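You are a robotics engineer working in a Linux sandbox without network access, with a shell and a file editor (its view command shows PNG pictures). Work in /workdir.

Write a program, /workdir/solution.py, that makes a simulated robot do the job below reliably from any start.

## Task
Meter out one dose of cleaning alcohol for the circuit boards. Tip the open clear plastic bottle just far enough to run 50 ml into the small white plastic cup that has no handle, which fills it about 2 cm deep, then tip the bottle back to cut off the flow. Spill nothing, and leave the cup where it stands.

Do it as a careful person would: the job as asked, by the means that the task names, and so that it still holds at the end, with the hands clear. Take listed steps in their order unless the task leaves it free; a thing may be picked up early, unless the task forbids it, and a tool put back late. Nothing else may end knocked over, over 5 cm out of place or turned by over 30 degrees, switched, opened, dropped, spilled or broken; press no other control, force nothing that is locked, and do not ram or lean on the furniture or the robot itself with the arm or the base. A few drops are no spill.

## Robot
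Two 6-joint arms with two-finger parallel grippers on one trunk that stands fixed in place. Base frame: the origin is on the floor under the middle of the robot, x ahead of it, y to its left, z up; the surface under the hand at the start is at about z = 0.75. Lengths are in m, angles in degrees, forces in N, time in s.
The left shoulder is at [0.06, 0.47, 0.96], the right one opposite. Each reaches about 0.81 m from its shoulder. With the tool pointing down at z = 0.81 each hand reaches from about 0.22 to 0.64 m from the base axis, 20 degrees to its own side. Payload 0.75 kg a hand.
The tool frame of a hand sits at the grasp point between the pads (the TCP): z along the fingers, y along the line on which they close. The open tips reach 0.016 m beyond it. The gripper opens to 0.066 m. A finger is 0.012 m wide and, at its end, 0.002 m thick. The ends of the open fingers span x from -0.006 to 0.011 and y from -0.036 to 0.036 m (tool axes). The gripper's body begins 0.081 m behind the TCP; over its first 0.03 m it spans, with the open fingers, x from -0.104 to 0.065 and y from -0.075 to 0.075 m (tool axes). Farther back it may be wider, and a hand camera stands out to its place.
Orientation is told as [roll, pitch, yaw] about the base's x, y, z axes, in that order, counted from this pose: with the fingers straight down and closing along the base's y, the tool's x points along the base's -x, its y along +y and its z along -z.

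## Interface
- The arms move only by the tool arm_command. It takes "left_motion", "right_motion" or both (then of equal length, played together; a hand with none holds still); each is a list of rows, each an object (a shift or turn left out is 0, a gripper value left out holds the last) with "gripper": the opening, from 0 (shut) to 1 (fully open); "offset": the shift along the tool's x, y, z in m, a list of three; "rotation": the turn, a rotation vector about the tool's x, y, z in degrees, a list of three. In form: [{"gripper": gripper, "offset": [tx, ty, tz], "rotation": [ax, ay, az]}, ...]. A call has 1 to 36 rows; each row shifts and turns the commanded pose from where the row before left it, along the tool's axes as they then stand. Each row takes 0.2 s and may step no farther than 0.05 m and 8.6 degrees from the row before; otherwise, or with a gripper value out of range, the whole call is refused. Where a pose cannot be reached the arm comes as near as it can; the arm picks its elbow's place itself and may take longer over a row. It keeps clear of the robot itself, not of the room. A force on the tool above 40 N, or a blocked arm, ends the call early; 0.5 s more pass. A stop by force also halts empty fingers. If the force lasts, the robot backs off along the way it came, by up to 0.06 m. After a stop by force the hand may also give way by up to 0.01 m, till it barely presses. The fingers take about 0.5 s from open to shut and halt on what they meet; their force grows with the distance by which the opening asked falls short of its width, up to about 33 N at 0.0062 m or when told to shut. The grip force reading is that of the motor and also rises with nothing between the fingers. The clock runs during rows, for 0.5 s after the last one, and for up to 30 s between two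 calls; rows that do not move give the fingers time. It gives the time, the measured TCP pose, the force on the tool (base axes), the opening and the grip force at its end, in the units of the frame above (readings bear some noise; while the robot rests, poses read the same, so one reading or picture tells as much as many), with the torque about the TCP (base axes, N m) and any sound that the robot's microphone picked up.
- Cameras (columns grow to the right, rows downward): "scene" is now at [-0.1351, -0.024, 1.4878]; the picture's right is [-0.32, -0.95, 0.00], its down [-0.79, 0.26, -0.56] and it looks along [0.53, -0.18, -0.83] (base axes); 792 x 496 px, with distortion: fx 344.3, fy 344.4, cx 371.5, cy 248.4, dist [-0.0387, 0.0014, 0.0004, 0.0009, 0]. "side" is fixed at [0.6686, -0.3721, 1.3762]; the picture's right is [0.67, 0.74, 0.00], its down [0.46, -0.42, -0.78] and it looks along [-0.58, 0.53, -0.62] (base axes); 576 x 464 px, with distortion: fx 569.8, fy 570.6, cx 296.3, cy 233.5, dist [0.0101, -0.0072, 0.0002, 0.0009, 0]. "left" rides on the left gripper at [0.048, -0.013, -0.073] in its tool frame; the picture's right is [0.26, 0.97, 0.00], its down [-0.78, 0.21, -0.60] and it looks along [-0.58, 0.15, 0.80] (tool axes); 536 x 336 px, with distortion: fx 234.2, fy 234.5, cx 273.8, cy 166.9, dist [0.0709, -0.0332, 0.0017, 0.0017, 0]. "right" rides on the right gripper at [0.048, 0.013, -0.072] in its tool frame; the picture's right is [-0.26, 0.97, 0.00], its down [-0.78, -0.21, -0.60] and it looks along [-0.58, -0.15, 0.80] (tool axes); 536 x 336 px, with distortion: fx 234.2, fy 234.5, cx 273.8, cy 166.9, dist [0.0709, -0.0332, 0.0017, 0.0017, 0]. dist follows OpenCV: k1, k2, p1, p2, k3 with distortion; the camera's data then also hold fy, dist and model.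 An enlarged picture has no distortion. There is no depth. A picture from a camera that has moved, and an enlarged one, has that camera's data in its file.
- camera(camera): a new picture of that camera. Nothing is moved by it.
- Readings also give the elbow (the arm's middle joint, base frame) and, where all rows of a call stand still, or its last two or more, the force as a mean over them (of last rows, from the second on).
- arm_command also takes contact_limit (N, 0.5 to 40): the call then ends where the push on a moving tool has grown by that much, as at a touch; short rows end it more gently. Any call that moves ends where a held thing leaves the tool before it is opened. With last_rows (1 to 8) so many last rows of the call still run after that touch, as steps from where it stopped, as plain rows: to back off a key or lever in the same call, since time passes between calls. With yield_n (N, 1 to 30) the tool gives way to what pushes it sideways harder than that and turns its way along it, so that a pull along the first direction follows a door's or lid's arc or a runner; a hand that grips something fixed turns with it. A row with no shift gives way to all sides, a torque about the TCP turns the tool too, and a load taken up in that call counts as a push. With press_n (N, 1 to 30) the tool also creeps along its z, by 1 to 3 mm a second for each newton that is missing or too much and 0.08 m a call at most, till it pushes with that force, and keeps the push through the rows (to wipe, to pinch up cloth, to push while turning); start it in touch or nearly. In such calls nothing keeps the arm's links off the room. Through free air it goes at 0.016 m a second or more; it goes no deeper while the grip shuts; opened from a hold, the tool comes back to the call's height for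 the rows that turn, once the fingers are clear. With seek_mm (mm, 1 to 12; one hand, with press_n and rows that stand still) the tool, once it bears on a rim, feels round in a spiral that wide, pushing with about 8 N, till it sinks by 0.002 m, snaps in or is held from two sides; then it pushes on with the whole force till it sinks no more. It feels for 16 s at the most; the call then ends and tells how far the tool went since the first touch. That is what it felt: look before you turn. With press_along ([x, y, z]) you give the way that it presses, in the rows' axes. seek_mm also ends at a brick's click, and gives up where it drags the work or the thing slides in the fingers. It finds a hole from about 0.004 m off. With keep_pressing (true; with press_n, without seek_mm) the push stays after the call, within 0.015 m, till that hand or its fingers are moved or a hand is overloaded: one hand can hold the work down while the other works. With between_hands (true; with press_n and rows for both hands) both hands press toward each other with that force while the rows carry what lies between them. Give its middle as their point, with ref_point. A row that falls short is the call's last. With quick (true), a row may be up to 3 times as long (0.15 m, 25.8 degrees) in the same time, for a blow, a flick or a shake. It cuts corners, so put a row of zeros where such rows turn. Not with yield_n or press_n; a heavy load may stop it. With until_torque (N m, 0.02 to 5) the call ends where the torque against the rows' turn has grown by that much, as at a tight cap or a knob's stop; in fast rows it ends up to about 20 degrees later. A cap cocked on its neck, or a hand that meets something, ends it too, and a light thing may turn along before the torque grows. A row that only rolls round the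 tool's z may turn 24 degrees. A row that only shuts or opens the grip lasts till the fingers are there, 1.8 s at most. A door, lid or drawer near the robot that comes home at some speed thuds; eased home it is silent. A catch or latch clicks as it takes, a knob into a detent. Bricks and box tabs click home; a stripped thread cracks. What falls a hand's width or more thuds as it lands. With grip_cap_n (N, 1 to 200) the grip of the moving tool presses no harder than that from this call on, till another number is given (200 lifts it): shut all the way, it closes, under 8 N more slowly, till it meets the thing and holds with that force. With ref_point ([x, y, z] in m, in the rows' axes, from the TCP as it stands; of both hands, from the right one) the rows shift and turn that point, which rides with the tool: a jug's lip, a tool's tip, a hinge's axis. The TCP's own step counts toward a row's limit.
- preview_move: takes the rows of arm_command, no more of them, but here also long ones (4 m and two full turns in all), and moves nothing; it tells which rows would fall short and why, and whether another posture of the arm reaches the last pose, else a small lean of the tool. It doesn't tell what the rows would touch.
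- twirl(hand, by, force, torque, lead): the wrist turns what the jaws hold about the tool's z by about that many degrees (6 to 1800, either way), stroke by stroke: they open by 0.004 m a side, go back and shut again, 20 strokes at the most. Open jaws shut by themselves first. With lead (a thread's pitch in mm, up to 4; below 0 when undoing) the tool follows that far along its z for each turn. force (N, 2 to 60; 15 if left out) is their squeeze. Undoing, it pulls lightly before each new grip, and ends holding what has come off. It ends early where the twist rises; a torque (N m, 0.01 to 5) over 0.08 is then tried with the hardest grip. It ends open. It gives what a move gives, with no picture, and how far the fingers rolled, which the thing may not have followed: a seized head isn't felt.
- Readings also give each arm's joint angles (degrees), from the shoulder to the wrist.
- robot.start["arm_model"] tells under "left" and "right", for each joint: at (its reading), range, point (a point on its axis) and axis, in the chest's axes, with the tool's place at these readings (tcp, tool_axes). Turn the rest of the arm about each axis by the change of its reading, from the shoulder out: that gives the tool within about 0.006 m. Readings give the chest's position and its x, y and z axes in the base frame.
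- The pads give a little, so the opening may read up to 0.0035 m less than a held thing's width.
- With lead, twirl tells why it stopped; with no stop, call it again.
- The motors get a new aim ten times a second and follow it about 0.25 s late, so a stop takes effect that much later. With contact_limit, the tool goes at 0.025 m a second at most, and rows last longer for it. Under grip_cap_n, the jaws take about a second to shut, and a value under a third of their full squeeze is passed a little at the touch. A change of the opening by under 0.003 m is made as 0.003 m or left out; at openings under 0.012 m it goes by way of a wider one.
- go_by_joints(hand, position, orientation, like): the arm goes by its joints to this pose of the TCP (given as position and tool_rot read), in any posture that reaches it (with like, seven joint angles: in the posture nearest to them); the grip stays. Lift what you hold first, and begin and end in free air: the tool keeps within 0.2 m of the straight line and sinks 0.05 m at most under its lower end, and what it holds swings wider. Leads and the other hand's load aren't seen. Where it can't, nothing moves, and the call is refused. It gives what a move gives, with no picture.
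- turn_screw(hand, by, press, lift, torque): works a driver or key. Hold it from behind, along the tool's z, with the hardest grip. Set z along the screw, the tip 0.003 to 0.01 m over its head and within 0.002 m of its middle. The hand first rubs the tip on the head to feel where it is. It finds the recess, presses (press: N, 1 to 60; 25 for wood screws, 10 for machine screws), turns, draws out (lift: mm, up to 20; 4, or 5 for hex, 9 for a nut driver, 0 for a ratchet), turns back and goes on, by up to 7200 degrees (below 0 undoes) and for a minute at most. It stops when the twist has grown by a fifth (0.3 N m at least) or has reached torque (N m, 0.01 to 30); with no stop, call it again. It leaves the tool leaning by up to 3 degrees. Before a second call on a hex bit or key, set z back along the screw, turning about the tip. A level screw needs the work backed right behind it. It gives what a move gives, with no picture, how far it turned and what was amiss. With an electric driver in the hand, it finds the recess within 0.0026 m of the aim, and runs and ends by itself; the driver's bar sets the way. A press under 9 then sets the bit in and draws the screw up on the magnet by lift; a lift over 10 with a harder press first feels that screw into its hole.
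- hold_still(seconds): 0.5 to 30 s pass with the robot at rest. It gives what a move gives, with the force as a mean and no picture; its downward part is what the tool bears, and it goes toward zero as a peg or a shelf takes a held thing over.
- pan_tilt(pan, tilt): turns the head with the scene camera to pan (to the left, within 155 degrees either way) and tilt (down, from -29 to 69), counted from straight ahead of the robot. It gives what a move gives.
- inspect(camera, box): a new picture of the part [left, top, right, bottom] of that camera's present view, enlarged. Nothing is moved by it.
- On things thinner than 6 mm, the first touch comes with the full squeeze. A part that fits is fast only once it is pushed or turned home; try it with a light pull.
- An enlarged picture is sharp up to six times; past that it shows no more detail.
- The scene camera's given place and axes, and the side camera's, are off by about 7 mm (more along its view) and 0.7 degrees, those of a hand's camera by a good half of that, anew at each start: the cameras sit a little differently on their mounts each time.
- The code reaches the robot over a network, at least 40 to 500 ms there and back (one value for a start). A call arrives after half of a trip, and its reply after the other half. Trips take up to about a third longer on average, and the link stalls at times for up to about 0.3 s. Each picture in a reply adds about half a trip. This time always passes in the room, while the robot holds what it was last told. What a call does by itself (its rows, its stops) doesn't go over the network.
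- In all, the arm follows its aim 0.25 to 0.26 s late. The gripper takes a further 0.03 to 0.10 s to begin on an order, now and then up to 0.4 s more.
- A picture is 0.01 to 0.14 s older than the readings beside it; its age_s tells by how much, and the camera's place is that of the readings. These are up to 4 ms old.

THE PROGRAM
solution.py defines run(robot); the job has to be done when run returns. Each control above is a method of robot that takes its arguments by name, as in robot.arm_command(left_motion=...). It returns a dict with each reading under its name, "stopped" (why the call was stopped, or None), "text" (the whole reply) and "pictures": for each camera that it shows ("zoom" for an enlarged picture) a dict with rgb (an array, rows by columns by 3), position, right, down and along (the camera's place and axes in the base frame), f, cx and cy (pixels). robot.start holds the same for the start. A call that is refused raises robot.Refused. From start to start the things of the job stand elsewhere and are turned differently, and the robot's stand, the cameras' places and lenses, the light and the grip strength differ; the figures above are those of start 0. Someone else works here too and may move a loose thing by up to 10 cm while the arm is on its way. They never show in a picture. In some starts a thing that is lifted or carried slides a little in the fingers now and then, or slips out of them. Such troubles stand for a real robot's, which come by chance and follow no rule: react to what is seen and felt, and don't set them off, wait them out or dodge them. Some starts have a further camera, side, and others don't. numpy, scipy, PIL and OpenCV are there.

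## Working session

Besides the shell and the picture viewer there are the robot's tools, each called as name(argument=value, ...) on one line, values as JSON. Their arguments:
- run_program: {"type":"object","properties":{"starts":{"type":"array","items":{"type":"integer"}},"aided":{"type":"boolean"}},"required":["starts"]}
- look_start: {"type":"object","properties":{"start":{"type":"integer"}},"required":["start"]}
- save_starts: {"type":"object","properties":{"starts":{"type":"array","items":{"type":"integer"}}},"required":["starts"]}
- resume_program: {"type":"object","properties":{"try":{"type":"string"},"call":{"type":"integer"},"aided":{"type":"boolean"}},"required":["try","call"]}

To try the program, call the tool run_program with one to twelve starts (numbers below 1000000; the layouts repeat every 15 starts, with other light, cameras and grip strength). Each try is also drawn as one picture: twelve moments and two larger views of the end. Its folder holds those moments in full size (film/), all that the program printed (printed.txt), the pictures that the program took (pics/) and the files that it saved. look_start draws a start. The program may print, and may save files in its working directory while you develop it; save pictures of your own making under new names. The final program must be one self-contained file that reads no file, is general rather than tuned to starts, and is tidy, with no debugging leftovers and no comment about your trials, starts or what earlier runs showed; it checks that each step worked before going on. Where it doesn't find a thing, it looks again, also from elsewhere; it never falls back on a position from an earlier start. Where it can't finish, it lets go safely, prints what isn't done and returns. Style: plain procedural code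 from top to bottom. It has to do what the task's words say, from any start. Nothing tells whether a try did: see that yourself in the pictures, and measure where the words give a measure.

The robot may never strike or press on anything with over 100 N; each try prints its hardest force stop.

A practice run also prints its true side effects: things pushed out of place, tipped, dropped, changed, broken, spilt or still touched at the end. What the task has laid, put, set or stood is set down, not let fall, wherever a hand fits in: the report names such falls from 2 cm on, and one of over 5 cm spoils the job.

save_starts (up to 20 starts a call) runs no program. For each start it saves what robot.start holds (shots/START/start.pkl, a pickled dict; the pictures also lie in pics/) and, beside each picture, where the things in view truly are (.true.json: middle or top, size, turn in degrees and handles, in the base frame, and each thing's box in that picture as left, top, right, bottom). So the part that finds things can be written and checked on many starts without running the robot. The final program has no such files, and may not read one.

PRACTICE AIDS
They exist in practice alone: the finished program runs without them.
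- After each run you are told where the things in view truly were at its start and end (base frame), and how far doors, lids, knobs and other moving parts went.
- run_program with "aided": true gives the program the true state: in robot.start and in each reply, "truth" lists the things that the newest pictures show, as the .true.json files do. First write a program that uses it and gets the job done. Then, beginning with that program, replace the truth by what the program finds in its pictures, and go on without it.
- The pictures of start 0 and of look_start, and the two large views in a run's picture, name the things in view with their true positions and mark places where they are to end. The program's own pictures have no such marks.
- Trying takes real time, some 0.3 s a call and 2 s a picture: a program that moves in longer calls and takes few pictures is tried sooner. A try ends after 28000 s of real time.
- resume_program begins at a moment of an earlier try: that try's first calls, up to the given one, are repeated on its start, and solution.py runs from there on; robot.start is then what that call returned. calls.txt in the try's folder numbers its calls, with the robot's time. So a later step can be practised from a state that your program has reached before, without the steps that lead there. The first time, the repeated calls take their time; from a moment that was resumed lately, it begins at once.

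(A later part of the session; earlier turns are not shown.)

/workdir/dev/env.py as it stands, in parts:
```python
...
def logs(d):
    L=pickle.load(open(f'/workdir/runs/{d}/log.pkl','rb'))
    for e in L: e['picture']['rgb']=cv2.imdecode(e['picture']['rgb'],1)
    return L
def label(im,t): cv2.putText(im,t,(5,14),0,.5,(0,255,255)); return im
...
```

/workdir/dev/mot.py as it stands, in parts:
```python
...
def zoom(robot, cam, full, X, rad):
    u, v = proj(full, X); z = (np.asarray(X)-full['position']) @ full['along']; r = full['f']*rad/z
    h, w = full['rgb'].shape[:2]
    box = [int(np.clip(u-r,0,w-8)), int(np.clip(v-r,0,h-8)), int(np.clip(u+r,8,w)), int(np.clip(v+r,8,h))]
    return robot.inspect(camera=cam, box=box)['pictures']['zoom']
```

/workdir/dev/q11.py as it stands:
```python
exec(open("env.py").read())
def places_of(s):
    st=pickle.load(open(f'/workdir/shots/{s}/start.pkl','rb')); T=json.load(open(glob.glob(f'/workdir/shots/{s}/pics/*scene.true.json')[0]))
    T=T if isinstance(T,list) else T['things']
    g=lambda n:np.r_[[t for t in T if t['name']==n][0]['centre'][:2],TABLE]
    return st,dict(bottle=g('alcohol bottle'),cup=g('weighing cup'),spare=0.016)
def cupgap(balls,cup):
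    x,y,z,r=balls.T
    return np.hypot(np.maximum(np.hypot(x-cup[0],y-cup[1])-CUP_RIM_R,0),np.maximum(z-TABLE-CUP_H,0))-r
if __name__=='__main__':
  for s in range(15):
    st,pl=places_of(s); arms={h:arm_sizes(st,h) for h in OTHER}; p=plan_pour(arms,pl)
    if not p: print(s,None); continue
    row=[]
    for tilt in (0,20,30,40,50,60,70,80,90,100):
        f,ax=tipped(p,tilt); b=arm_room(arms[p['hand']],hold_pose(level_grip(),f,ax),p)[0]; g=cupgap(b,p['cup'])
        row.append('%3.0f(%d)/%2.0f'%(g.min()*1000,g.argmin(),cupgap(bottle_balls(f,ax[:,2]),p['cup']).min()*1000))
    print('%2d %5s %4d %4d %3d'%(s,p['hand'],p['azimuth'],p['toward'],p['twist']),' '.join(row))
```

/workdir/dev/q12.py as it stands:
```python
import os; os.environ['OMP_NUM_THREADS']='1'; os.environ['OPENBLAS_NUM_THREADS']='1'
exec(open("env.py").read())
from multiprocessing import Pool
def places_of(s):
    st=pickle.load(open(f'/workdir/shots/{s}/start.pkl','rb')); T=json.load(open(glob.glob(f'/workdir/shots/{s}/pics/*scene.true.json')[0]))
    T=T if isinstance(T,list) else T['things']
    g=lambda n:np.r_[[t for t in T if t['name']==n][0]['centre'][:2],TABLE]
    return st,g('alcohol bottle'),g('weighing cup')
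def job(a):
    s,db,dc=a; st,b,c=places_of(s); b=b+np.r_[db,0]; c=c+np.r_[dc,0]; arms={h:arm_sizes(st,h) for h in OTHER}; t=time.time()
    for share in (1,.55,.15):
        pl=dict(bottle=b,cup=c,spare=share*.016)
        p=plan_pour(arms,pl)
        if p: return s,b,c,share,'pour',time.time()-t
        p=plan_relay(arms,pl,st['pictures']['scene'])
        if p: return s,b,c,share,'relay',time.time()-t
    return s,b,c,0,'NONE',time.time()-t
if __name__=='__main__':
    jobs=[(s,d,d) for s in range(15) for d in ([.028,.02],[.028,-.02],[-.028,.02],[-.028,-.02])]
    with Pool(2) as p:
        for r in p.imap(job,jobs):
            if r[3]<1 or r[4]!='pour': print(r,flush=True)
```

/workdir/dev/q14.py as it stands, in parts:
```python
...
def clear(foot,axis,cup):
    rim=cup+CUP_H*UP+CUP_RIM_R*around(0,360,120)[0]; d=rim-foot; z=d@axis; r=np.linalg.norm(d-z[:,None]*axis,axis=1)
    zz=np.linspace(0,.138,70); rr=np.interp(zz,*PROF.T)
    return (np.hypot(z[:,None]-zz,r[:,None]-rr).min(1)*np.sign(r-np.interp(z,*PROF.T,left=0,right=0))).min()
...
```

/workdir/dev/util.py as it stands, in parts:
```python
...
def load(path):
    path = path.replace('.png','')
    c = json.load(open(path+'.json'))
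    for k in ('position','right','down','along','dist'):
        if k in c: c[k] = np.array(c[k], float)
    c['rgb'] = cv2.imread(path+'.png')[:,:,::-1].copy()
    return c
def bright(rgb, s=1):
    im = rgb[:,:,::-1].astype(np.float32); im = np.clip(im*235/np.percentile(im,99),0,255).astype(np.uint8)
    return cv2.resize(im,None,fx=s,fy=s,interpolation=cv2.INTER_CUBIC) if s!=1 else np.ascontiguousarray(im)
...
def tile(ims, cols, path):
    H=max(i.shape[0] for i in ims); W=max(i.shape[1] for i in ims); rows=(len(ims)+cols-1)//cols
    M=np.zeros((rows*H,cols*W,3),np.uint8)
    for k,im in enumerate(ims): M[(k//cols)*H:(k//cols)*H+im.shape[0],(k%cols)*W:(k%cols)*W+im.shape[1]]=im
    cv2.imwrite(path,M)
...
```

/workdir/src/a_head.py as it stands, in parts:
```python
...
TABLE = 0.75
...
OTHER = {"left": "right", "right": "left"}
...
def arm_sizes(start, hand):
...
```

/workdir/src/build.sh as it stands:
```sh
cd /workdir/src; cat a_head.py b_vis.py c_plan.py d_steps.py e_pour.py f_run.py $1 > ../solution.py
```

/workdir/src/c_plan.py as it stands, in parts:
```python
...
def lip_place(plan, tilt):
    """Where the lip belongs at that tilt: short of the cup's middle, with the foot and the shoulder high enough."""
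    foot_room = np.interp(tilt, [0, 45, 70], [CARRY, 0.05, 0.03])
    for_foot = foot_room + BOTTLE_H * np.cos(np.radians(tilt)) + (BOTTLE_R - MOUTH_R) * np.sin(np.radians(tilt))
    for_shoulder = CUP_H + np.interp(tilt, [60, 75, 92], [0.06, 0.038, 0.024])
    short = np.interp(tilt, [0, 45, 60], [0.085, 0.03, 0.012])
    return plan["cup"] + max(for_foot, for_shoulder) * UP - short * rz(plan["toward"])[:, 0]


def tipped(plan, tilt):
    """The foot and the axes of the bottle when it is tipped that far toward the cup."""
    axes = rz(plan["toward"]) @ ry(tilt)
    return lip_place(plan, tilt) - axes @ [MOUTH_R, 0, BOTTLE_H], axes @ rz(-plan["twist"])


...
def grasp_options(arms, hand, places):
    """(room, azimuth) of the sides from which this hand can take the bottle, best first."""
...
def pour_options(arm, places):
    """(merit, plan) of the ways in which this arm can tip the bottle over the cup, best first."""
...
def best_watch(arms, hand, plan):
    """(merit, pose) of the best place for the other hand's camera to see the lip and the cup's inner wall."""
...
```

View /tmp/m.png

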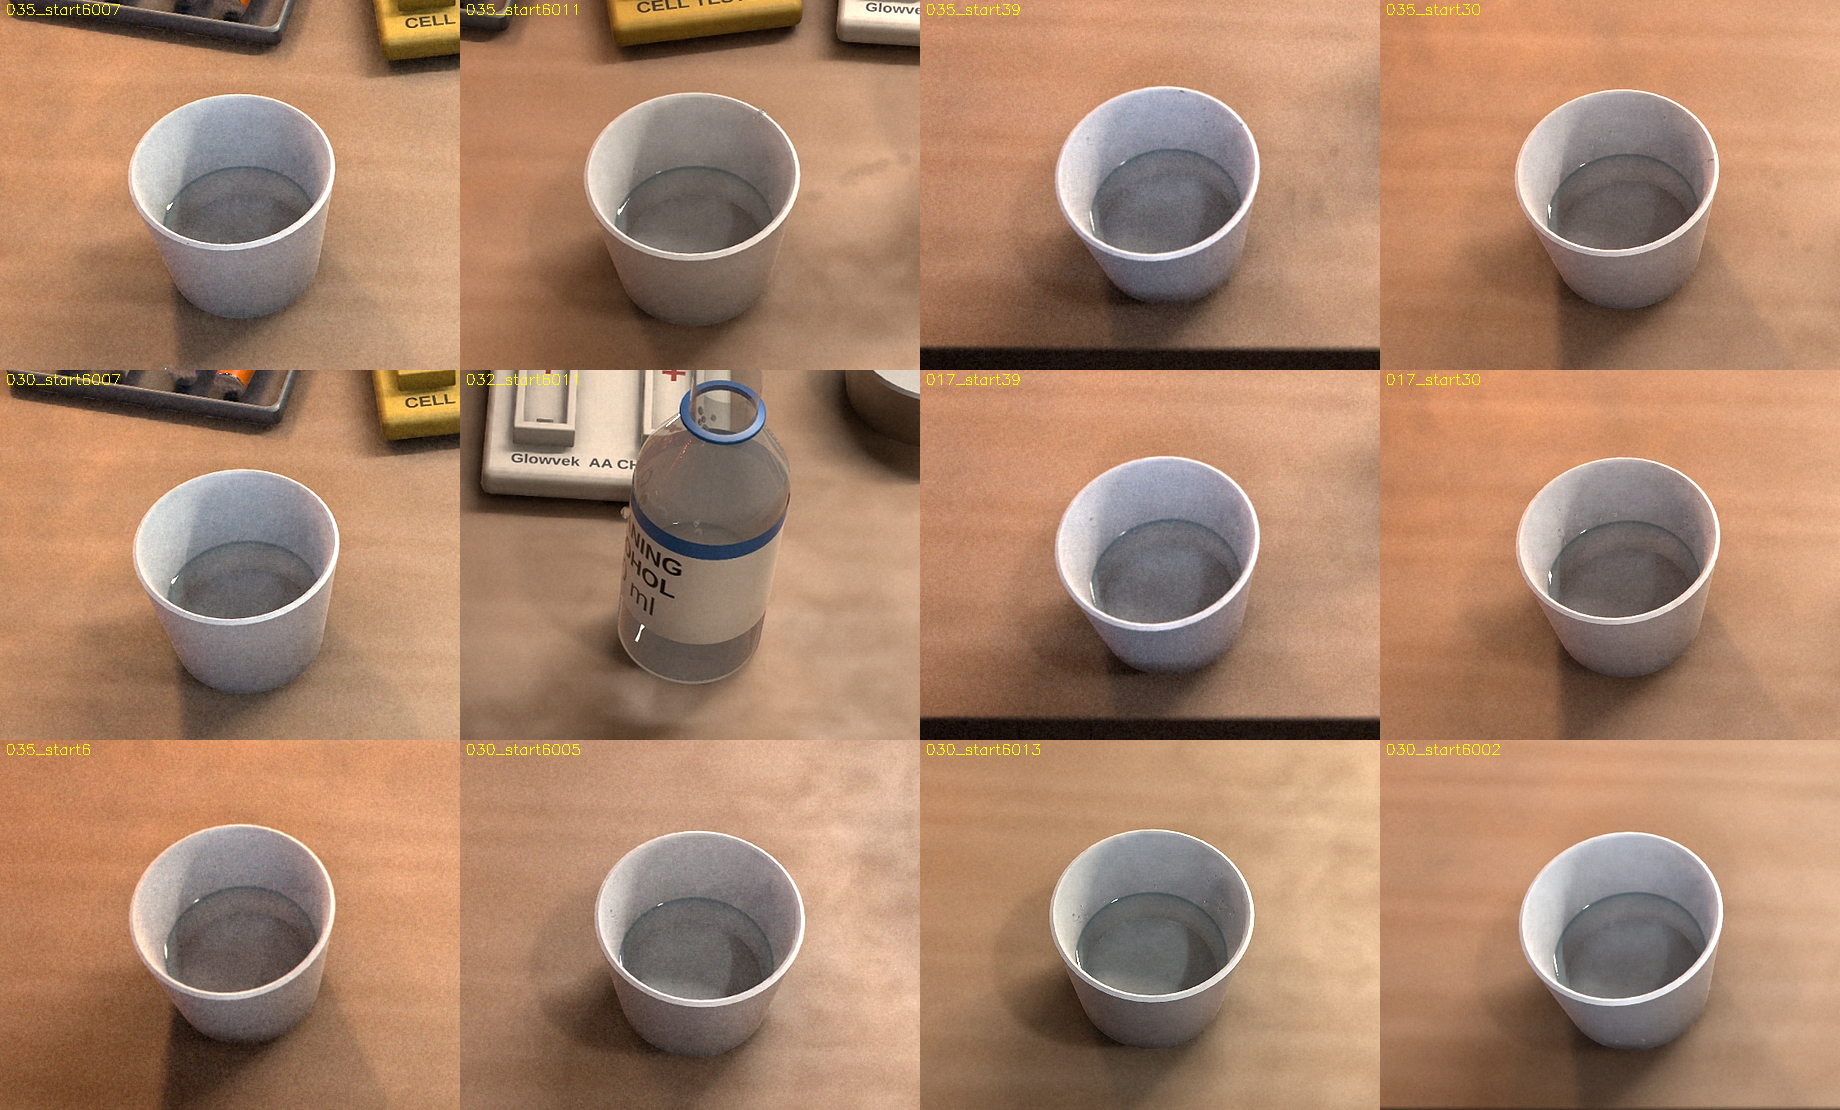

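```bash
cd /workdir/src; sed -i 's/short = np.interp(tilt, \[0, 45, 60\], \[0.085, 0.03, 0.012\])/short = np.interp(tilt, [0, 45, 60, 80], [0.085, 0.03, 0.012, 0.002])/' c_plan.py; cd ../dev; python3 - <<'E'
exec(open("q14.py").read().split('for d in sorted')[0])
p=dict(cup=np.array([.4,0,TABLE]),toward=0,twist=0)
for t in (58,62,65,68,72,76,80,84,88,92,96,100):
    f,ax=tipped(p,t); print(t,'lip %.0f clear %.0f'%((lip_place(p,t)[2]-TABLE)*1000,clear(f,ax[:,2],p['cup'])*1000))
E
python3 q11.py | cut -c1-25; python3 q12.py; cd ../src; sh build.sh dbg.py
```

```text
58 lip 127 clear 31
62 lip 116 clear 24
65 lip 107 clear 19
68 lip 103 clear 17
72 lip 97 clear 15
76 lip 92 clear 13
80 lip 89 clear 12
84 lip 85 clear 13
88 lip 82 clear 13
92 lip 79 clear 13
96 lip 79 clear 16
100 lip 79 clear 19
 0 right   20  105  60 11
 1  left  -90  -45  30 12
 2  left  -70  -90  30 12
 3  left  -80  -30  30 12
 4  left  -70  -30  30 12
 5 right   60  135  30 12
 6  left -110  -75  30 12
 7 right   10  -30 -60 11
 8  left  -90  -75  30 12
 9 right   70  150  30 12
10 None
11 right   70  120  30 12
12  left  -70  -45  30 12
13 right   60  135  30 12
14  left  -90  -15  45 11
(6, array([ 0.213, -0.182,  0.75 ]), array([0.255, 0.138, 0.75 ]), 0, 'NONE', 7.7651402950286865)
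(7, array([ 0.515, -0.12 ,  0.75 ]), array([0.488, 0.134, 0.75 ]), 1, 'relay', 1.0342910289764404)
(10, array([ 0.498, -0.129,  0.75 ]), array([0.515, 0.204, 0.75 ]), 1, 'relay', 1.0336472988128662)
(10, array([ 0.498, -0.169,  0.75 ]), array([0.515, 0.164, 0.75 ]), 1, 'relay', 0.9753820896148682)
(10, array([ 0.442, -0.169,  0.75 ]), array([0.459, 0.164, 0.75 ]), 1, 'relay', 1.1368496417999268)
```

run_program(starts=[6007,6011,39,30])

```text
start 6007: the program ran to its end; ended at 261 s after 226 calls; force stops 0; side effects: none; picture: runs/036_start6007/film.png
truly, at the start (base frame, m): alcohol bottle middle [0.487, -0.14, 0.819], turned 160.0 degrees; weighing cup middle [0.46, 0.114, 0.778], turned 61.0 degrees; rechargeable cell middle [0.617, 0.123, 0.761], turned -106.0 degrees; rechargeable cell middle [0.624, 0.147, 0.761], turned -100.0 degrees; rechargeable cell middle [0.625, 0.177, 0.761], turned -104.0 degrees; cell tray middle [0.626, 0.162, 0.755], turned -101.0 degrees; test button middle [0.627, 0.011, 0.769], slid to -0.0 (shut 0.0, open 0.003); rechargeable cell middle [0.637, 0.2, 0.761], turned -97.0 degrees; cell tester middle [0.632, 0.032, 0.764], turned -81.0 degrees; sponge middle [0.595, -0.73, 0.766]; pliers middle [0.6, 0.325, 0.758], turned -76.0 degrees; brass wool pot middle [0.595, -0.61, 0.768], turned -90.0 degrees; cell charger middle [0.625, -0.085, 0.764], turned -95.0 degrees; soldering station switch middle [0.697, -0.703, 0.833], turned to -0.0 degrees (shut 0.0, open 40.0)
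truly, at the end (base frame, m): alcohol bottle middle [0.492, -0.139, 0.819], turned 152.0 degrees; weighing cup middle [0.46, 0.114, 0.778], turned 61.0 degrees; lid middle [0.45, -0.25, 0.758], turned -90.0 degrees; wide clear box lid middle [0.425, 0.681, 0.928], turned -89.0 degrees; pliers middle [0.6, 0.325, 0.758], turned -76.0 degrees; keypad double zero key middle [0.594, 0.452, 0.77], slid to -0.0 (shut 0.0, open 0.003); circuit board middle [0.605, -0.345, 0.762], turned -86.0 degrees; wide clear box middle [0.424, 0.681, 0.85], turned -89.0 degrees; keypad dot key middle [0.594, 0.471, 0.77], slid to -0.0 (shut 0.0, open 0.003); keypad zero key middle [0.593, 0.5, 0.77], slid to -0.0 (shut 0.0, open 0.003); keypad ok key middle [0.613, 0.453, 0.77], slid to -0.0 (shut 0.0, open 0.003); keypad three key middle [0.613, 0.472, 0.77], slid to -0.0 (shut 0.0, open 0.003); keypad two key middle [0.613, 0.491, 0.77], slid to -0.0 (shut 0.0, open 0.003); forward arrow key middle [0.593, 0.533, 0.77], slid to -0.0 (shut 0.0, open 0.003)
truly, parts that move: test button slides from 0 (shut) to 3 (open) mm: -0 at the start, -0 to -0 on the way, -0 at the end; soldering station switch turns from 0 (shut) to 40 (open) degrees: -0 at the start, -0 to -0 on the way, -0 at the end; keypad double zero key slides from 0 (shut) to 3 (open) mm: -0 at the start, -0 to -0 on the way, -0 at the end; keypad dot key slides from 0 (shut) to 3 (open) mm: -0 at the start, -0 to -0 on the way, -0 at the end; keypad zero key slides from 0 (shut) to 3 (open) mm: -0 at the start, -0 to -0 on the way, -0 at the end; keypad ok key slides from 0 (shut) to 3 (open) mm: -0 at the start, -0 to -0 on the way, -0 at the end; keypad three key slides from 0 (shut) to 3 (open) mm: -0 at the start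, -0 to -0 on the way, -0 at the end; keypad two key slides from 0 (shut) to 3 (open) mm: -0 at the start, -0 to -0 on the way, -0 at the end
Done: the cup holds about 52 ml, and the bottle stands in its place.

start 6011: the program ran to its end; ended at 128 s after 158 calls; force stops 0; side effects: none; picture: runs/036_start6011/film.png
truly, at the start (base frame, m): alcohol bottle middle [0.451, -0.111, 0.819], turned -171.0 degrees; weighing cup middle [0.408, 0.027, 0.778], turned 112.0 degrees; lid middle [0.4, -0.25, 0.758], turned -90.0 degrees; rechargeable cell middle [0.567, 0.123, 0.761], turned -106.0 degrees; test button middle [0.577, 0.011, 0.769], slid to -0.0 (shut 0.0, open 0.003); rechargeable cell middle [0.574, 0.147, 0.761], turned -100.0 degrees; cell tester middle [0.582, 0.032, 0.764], turned -81.0 degrees; rechargeable cell middle [0.575, 0.176, 0.761], turned -104.0 degrees; cell tray middle [0.576, 0.161, 0.755], turned -101.0 degrees; rechargeable cell middle [0.587, 0.199, 0.761], turned -97.0 degrees; cell charger middle [0.575, -0.085, 0.764], turned -95.0 degrees; steel dish middle [0.582, -0.22, 0.766], turned -90.0 degrees; charger switch middle [0.61, -0.122, 0.774], turned to -0.0 degrees (shut 0.0, open 40.0); pliers middle [0.55, 0.325, 0.758], turned -76.0 degrees; circuit board middle [0.555, -0.345, 0.762], turned -86.0 degrees; mug middle [0.66, 0.3, 0.797], turned -50.0 degrees
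truly, at the end (base frame, m): alcohol bottle middle [0.452, -0.109, 0.819], turned -171.0 degrees; weighing cup middle [0.408, 0.027, 0.778], turned 112.0 degrees; lid middle [0.4, -0.25, 0.758], turned -90.0 degrees; wide clear box lid middle [0.375, 0.681, 0.928], turned -89.0 degrees; circuit board middle [0.555, -0.345, 0.762], turned -86.0 degrees; pliers middle [0.55, 0.325, 0.758], turned -76.0 degrees; keypad double zero key middle [0.544, 0.452, 0.77], slid to -0.0 (shut 0.0, open 0.003); keypad dot key middle [0.544, 0.471, 0.77], slid to -0.0 (shut 0.0, open 0.003); keypad ok key middle [0.563, 0.453, 0.77], slid to -0.0 (shut 0.0, open 0.003); keypad zero key middle [0.544, 0.5, 0.77], slid to -0.0 (shut 0.0, open 0.003); keypad three key middle [0.563, 0.472, 0.77], slid to -0.0 (shut 0.0, open 0.003); keypad two key middle [0.563, 0.491, 0.77], slid to -0.0 (shut 0.0, open 0.003); wide clear box middle [0.375, 0.681, 0.85], turned -89.0 degrees; keypad equals key middle [0.582, 0.453, 0.77], slid to -0.0 (shut 0.0, open 0.003); forward arrow key middle [0.543, 0.533, 0.77], slid to -0.0 (shut 0.0, open 0.003); keypad one key middle [0.562, 0.51, 0.77], slid to -0.0 (shut 0.0, open 0.003)
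truly, parts that move: test button slides from 0 (shut) to 3 (open) mm: -0 at the start, -0 to -0 on the way, -0 at the end; charger switch turns from 0 (shut) to 40 (open) degrees: -0 at the start, -0 to -0 on the way, -0 at the end; keypad double zero key slides from 0 (shut) to 3 (open) mm: -0 at the start, -0 to -0 on the way, -0 at the end; keypad dot key slides from 0 (shut) to 3 (open) mm: -0 at the start, -0 to -0 on the way, -0 at the end; keypad ok key slides from 0 (shut) to 3 (open) mm: -0 at the start, -0 to -0 on the way, -0 at the end; keypad zero key slides from 0 (shut) to 3 (open) mm: -0 at the start, -0 to -0 on the way, -0 at the end; keypad three key slides from 0 (shut) to 3 (open) mm: -0 at the start, -0 to -0 on the way, -0 at the end; keypad two key slides from 0 (shut) to 3 (open) mm: -0 at the start, -0 to -0 on the way, -0 at the end
Done: the cup holds about 51 ml, and the bottle stands in its place.

start 39: the program ran to its end; ended at 153 s after 153 calls; force stops 0; side effects: none; picture: runs/036_start39/film.png
truly, at the start (base frame, m): alcohol bottle middle [0.391, -0.042, 0.819], turned 171.0 degrees; weighing cup middle [0.278, 0.11, 0.778], turned -57.0 degrees; rechargeable cell middle [0.567, 0.173, 0.761], turned -106.0 degrees; rechargeable cell middle [0.574, 0.197, 0.761], turned -100.0 degrees; rechargeable cell middle [0.575, 0.226, 0.761], turned -104.0 degrees; cell tray middle [0.576, 0.211, 0.755], turned -101.0 degrees; lid middle [0.4, -0.2, 0.758], turned -90.0 degrees; rechargeable cell middle [0.587, 0.249, 0.761], turned -97.0 degrees; pliers middle [0.55, 0.375, 0.758], turned -76.0 degrees; test button middle [0.577, 0.061, 0.769], slid to -0.0 (shut 0.0, open 0.003); cell tester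 middle [0.582, 0.082, 0.764], turned -81.0 degrees; mug middle [0.66, 0.35, 0.797], turned -50.0 degrees; cell charger middle [0.575, -0.035, 0.764], turned -95.0 degrees; keypad double zero key middle [0.544, 0.502, 0.77], slid to -0.0 (shut 0.0, open 0.003); keypad ok key middle [0.563, 0.503, 0.77], slid to -0.0 (shut 0.0, open 0.003); keypad dot key middle [0.544, 0.521, 0.77], slid to -0.0 (shut 0.0, open 0.003)
truly, at the end (base frame, m): alcohol bottle middle [0.394, -0.041, 0.819], turned 171.0 degrees; weighing cup middle [0.278, 0.11, 0.778], turned -57.0 degrees; lid middle [0.4, -0.2, 0.758], turned -90.0 degrees; pliers middle [0.55, 0.375, 0.758], turned -76.0 degrees; circuit board middle [0.555, -0.295, 0.762], turned -86.0 degrees; wide clear box lid middle [0.375, 0.731, 0.928], turned -89.0 degrees; keypad double zero key middle [0.544, 0.502, 0.77], slid to -0.0 (shut 0.0, open 0.003); keypad dot key middle [0.544, 0.521, 0.77], slid to -0.0 (shut 0.0, open 0.003); keypad ok key middle [0.563, 0.503, 0.77], slid to -0.0 (shut 0.0, open 0.003); keypad three key middle [0.563, 0.522, 0.77], slid to -0.0 (shut 0.0, open 0.003); keypad zero key middle [0.544, 0.55, 0.77], slid to -0.0 (shut 0.0, open 0.003); rechargeable cell middle [0.575, 0.226, 0.761], turned -104.0 degrees; rechargeable cell middle [0.587, 0.249, 0.761], turned -97.0 degrees; brass wool pot middle [0.545, -0.56, 0.768], turned -90.0 degrees; keypad equals key middle [0.582, 0.503, 0.77], slid to -0.0 (shut 0.0, open 0.003); rechargeable cell middle [0.574, 0.197, 0.761], turned -100.0 degrees
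truly, parts that move: test button slides from 0 (shut) to 3 (open) mm: -0 at the start, -0 to -0 on the way, -0 at the end; keypad double zero key slides from 0 (shut) to 3 (open) mm: -0 at the start, -0 to -0 on the way, -0 at the end; keypad ok key slides from 0 (shut) to 3 (open) mm: -0 at the start, -0 to -0 on the way, -0 at the end; keypad dot key slides from 0 (shut) to 3 (open) mm: -0 at the start, -0 to -0 on the way, -0 at the end; keypad three key slides from 0 (shut) to 3 (open) mm: -0 at the start, -0 to -0 on the way, -0 at the end; keypad zero key slides from 0 (shut) to 3 (open) mm: -0 at the start, -0 to -0 on the way, -0 at the end; keypad equals key slides from 0 (shut) to 3 (open) mm: -0 at the start, -0 to -0 on the way, -0 at the end; keypad two key slides from 0 (shut) to 3 (open) mm: -0 at the start, -0 to -0 on the way, -0 at the end
Done: the cup holds about 48 ml, and the bottle stands in its place.

start 30: the program ran to its end; ended at 173 s after 167 calls; force stops 0; side effects: none; picture: runs/036_start30/film.png
truly, at the start (base frame, m): alcohol bottle middle [0.4, -0.102, 0.819], turned 129.0 degrees; weighing cup middle [0.35, 0.078, 0.778], turned 63.0 degrees; lid middle [0.4, -0.3, 0.758], turned -90.0 degrees; tester bay spring contact middle [0.542, -0.006, 0.772], slid to -0.0 (shut 0.0, open 0.002); rechargeable cell middle [0.567, 0.073, 0.761], turned -106.0 degrees; rechargeable cell middle [0.574, 0.097, 0.761], turned -100.0 degrees; rechargeable cell middle [0.575, 0.127, 0.761], turned -104.0 degrees; cell tray middle [0.576, 0.112, 0.755], turned -101.0 degrees; test button middle [0.577, -0.039, 0.769], slid to -0.0 (shut 0.0, open 0.003); cell charger middle [0.575, -0.135, 0.764], turned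 -95.0 degrees; rechargeable cell middle [0.587, 0.15, 0.761], turned -97.0 degrees; cell tester middle [0.582, -0.018, 0.764], turned -81.0 degrees
truly, at the end (base frame, m): alcohol bottle middle [0.401, -0.107, 0.819], turned 129.0 degrees; weighing cup middle [0.35, 0.078, 0.778], turned 63.0 degrees; wide clear box lid middle [0.375, 0.631, 0.928], turned -89.0 degrees; lid middle [0.4, -0.3, 0.758], turned -90.0 degrees; wide clear box middle [0.374, 0.631, 0.85], turned -89.0 degrees; keypad double zero key middle [0.544, 0.402, 0.77], slid to -0.0 (shut 0.0, open 0.003); keypad dot key middle [0.544, 0.421, 0.77], slid to -0.0 (shut 0.0, open 0.003); keypad zero key middle [0.543, 0.45, 0.77], slid to -0.0 (shut 0.0, open 0.003); circuit board middle [0.555, -0.395, 0.762], turned -86.0 degrees; pliers middle [0.55, 0.275, 0.758], turned -76.0 degrees; keypad ok key middle [0.563, 0.403, 0.77], slid to -0.0 (shut 0.0, open 0.003); keypad three key middle [0.563, 0.422, 0.77], slid to -0.0 (shut 0.0, open 0.003); forward arrow key middle [0.543, 0.483, 0.77], slid to -0.0 (shut 0.0, open 0.003); keypad two key middle [0.563, 0.441, 0.77], slid to -0.0 (shut 0.0, open 0.003); keypad one key middle [0.562, 0.46, 0.77], slid to -0.0 (shut 0.0, open 0.003); down arrow key middle [0.543, 0.502, 0.77], slid to -0.0 (shut 0.0, open 0.003)
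truly, parts that move: tester bay spring contact slides from 0 (shut) to 2 (open) mm: -0 at the start, -0 to -0 on the way, -0 at the end; test button slides from 0 (shut) to 3 (open) mm: -0 at the start, -0 to -0 on the way, -0 at the end; keypad double zero key slides from 0 (shut) to 3 (open) mm: -0 at the start, -0 to -0 on the way, -0 at the end; keypad dot key slides from 0 (shut) to 3 (open) mm: -0 at the start, -0 to -0 on the way, -0 at the end; keypad zero key slides from 0 (shut) to 3 (open) mm: -0 at the start, -0 to -0 on the way, -0 at the end; keypad ok key slides from 0 (shut) to 3 (open) mm: -0 at the start, -0 to -0 on the way, -0 at the end; keypad three key slides from 0 (shut) to 3 (open) mm: -0 at the start, -0 to -0 on the way, -0 at the end; forward arrow key slides from 0 (shut) to 3 (open) mm: -0 at the start, -0 to -0 on the way, -0 at the end
Done: the cup holds about 48 ml, and the bottle stands in its place.
```

```bash
cd /workdir/dev; python3 q14.py 036; python3 - <<'E'
exec(open("env.py").read())
ims=[]
for run in ('036_start6007','036_start6011','036_start39','036_start30'):
    L=[e for e in logs(run) if 'toward' in e['plan'] and e['plan']['tilt']>65]
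    W=[e for e in L if 'level' not in e]; t=np.array([e['plan']['tilt'] for e in W]); k=np.nonzero(np.diff(t)<-8)[0][0]
    for e in (W[k-8],W[k-5],W[k],L[-1]):
        ims.append(label(cv2.resize(bright(e['picture']['rgb']),(380,238)),'%s tilt %.0f'%(run[9:],e['plan']['tilt'])))
    fs=sorted(f[:-5] for f in glob.glob(f'/workdir/runs/{run}/pics/*zoom.json') if 'true' not in f)
    a=load(fs[-1]); h,w=a['rgb'].shape[:2]
    ims.append(bright(a['rgb'][h//2-130:h//2+150,w//2-190:w//2+230]))
tile(ims,5,'/tmp/m.png')
E
for r in 6007 6011 39 30; do grep LEVEL ../runs/036_start$r/log.txt | tail -11 | awk '{printf "%s:%s ", $5,$9}'; echo; done; grep "plan\|TEXT" ../runs/036_start6007/log.txt | cut -c1-200
```

```text
036_start30    L 0 right  105  60 76/76 [-0.4 -3.4 -0.5] c 12 (0.76) | 94/95 [ 0.7 -1.1  0.9] c 16 (0.78) | 79/81 [2.  2.2 7.6] c 20 (0.72)
036_start39    L 9 right  150  30 76/76 [-0.3  1.4 -3.1] c 10 (0.79) | 92/92 [-1.1  0.5 -2.5] c 11 (0.64) | 77/78 [2.8 2.5 2.5] c 14 (0.79)
036_start6007  L 7  left  -15  45 76/76 [ 0.1 -3.9  1. ] c 14 (0.70) | 93/94 [-1.2 -2.1  0.1] c 15 (0.59) | 78/80 [-0.4  0.5 10.4] c 24 (0.66)
036_start6011  L11 right  135  45 76/76 [-2.8 -2.   0.4] c 15 (0.85) | 91/91 [-0.4 -3.   2.5] c 15 (0.79) | 76/77 [-0.4  1.3  6.4] c 19 (0.79)
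87.00:0.0 88.00:0.0 89.00:12.5 90.00:20.1 91.00:26.0 91.76:30.7 92.34:37.7 92.63:41.9 92.88:44.1 93.13:47.7 78.13:52.1 
84.00:0.0 85.00:0.0 86.00:0.0 87.00:10.7 88.00:16.3 89.00:24.0 89.85:31.4 90.39:37.7 90.68:41.2 90.93:46.2 75.93:50.6 
86.00:0.0 87.00:8.8 88.00:13.8 89.00:22.1 89.93:28.0 90.61:31.4 91.15:36.3 91.50:40.5 91.75:42.6 92.00:44.8 77.00:48.4 
89.00:0.0 90.00:10.7 91.00:20.1 92.00:26.7 92.74:32.1 93.25:37.0 93.57:37.0 93.85:39.8 94.10:44.1 94.35:44.1 79.35:48.4 
 12.3 plan {'hand': 'right', 'azimuth': -30, 'target': array([ 390., -180.,  750.]), 'spare': 0.016}
 63.8 plan {'hand': 'left', 'azimuth': -80, 'toward': -15, 'twist': 45, 'spare': 0.032}
206.8 plan {'hand': 'right', 'azimuth': -30, 'target': array([ 488.8, -137.5,  750. ]), 'spare': 0.016}
```

View /tmp/m.png

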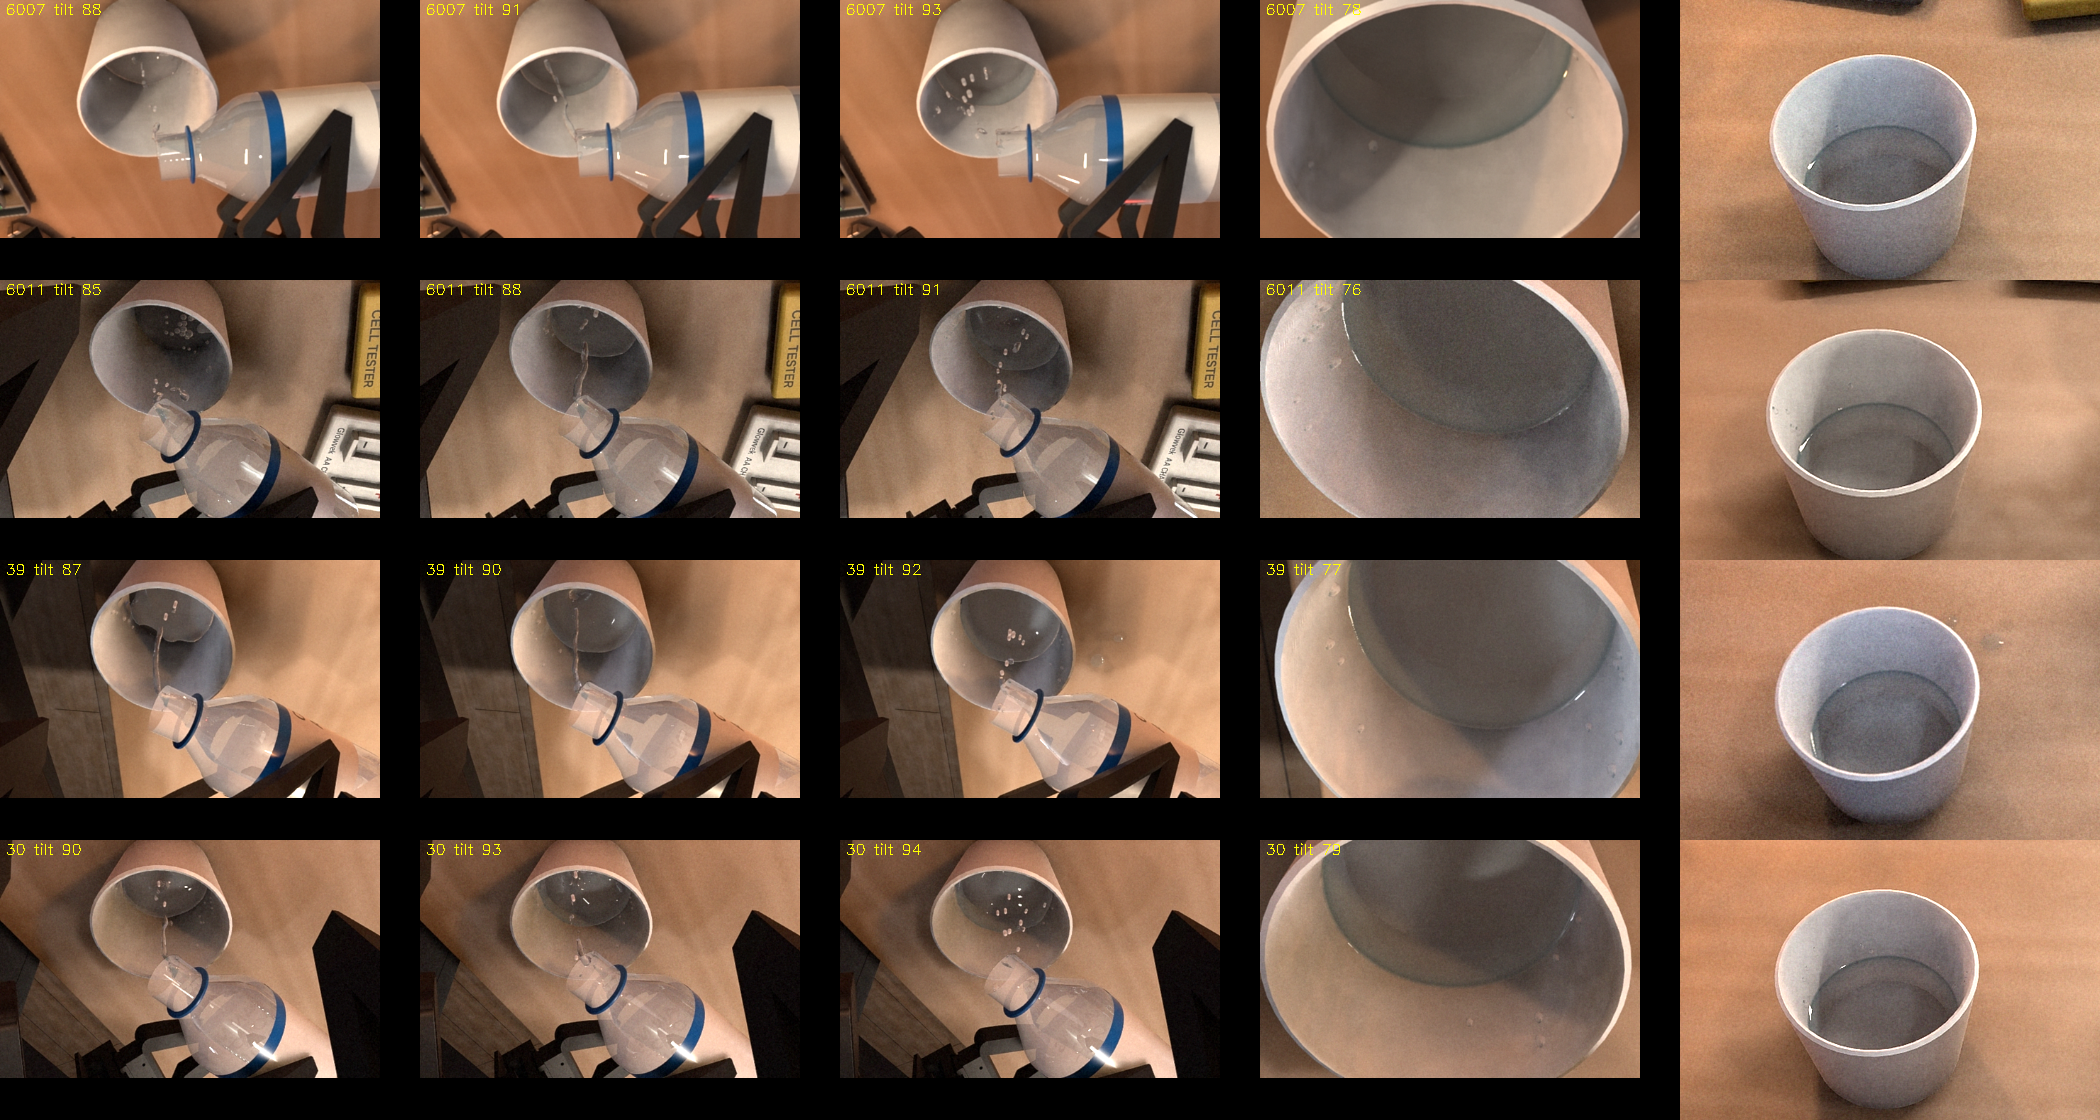

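```bash
cd /workdir/dev; cat > q16.py <<'E'
exec(open("env.py").read())
ims=[]
for d in sorted(sum((glob.glob(f'/workdir/runs/{a}*') for a in sys.argv[1:]),[])):
    fs=sorted(f[:-5] for f in glob.glob(d+'/pics/*zoom.json') if 'true' not in f)
    S=[f for f in fs if json.load(open(f+'.json'))['position'][2]>1.4]
    if len(fs)<50: continue
    a,b=load(S[1]),load(S[-1]); h,w=b['rgb'].shape[:2]; k=b['f']/a['f']
    A=cv2.warpAffine(a['rgb'],np.array([[k,0,b['cx']-k*a['cx']],[0,k,b['cy']-k*a['cy']]]),(w,h),borderMode=cv2.BORDER_REPLICATE)
    D=np.log(cv2.GaussianBlur(b['rgb'].mean(2),(0,0),1.6)+6)-np.log(cv2.GaussianBlur(A.mean(2),(0,0),1.6)+6); D-=cv2.GaussianBlur(D,(0,0),25)
    im=np.clip(128+D*900,0,255).astype(np.uint8)[h//2-170:h//2+230,w//2-250:w//2+250]
    ims.append(label(cv2.cvtColor(cv2.resize(im,(275,220),interpolation=cv2.INTER_AREA),cv2.COLOR_GRAY2BGR),os.path.basename(d)))
tile(ims,7,'/tmp/m.png')
E
sed -i '1a import os' q16.py; python3 q16.py 025 026 030 035 036
cat > q17.py <<'E'
from q12 import *
st,b,c=places_of(6); arms={h:arm_sizes(st,h) for h in OTHER}
for dx in (-.035,-.028,-.02,-.012):
  for dy in (-.02,0,.02):
    d=np.array([dx,dy,0]); pl=dict(bottle=b+d,cup=c+d,spare=.0024); o=[]
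    for h in OTHER:
        g=grasp_options(arms,h,pl); P=pour_options(arms[h],pl); o.append((h,len(g),len(P),sum(best_watch(arms,h,p)[1] is not None for _,p in P[:30])))
    print(dx,dy,o,job((6,[dx,dy],[dx,dy]))[3:5],flush=True)
E
python3 q17.py
```

```text
-0.035 -0.02 [('left', 0, 22, 21), ('right', 2, 3, 3)] (1, 'pour')
-0.035 0 [('left', 0, 21, 20), ('right', 2, 2, 2)] (0.55, 'pour')
-0.035 0.02 [('left', 0, 22, 21), ('right', 2, 0, 0)] (0, 'NONE')
-0.028 -0.02 [('left', 0, 22, 21), ('right', 4, 3, 3)] (1, 'pour')
-0.028 0 [('left', 0, 21, 20), ('right', 4, 2, 2)] (0.55, 'pour')
-0.028 0.02 [('left', 0, 21, 19), ('right', 4, 0, 0)] (0, 'NONE')
-0.02 -0.02 [('left', 0, 23, 22), ('right', 6, 3, 3)] (1, 'pour')
-0.02 0 [('left', 0, 22, 21), ('right', 6, 2, 2)] (0.55, 'pour')
-0.02 0.02 [('left', 0, 21, 18), ('right', 5, 0, 0)] (0, 'NONE')
-0.012 -0.02 [('left', 0, 23, 22), ('right', 8, 3, 3)] (1, 'pour')
-0.012 0 [('left', 0, 21, 20), ('right', 7, 3, 3)] (1, 'relay')
-0.012 0.02 [('left', 1, 21, 18), ('right', 7, 1, 1)] (1, 'pour')
```

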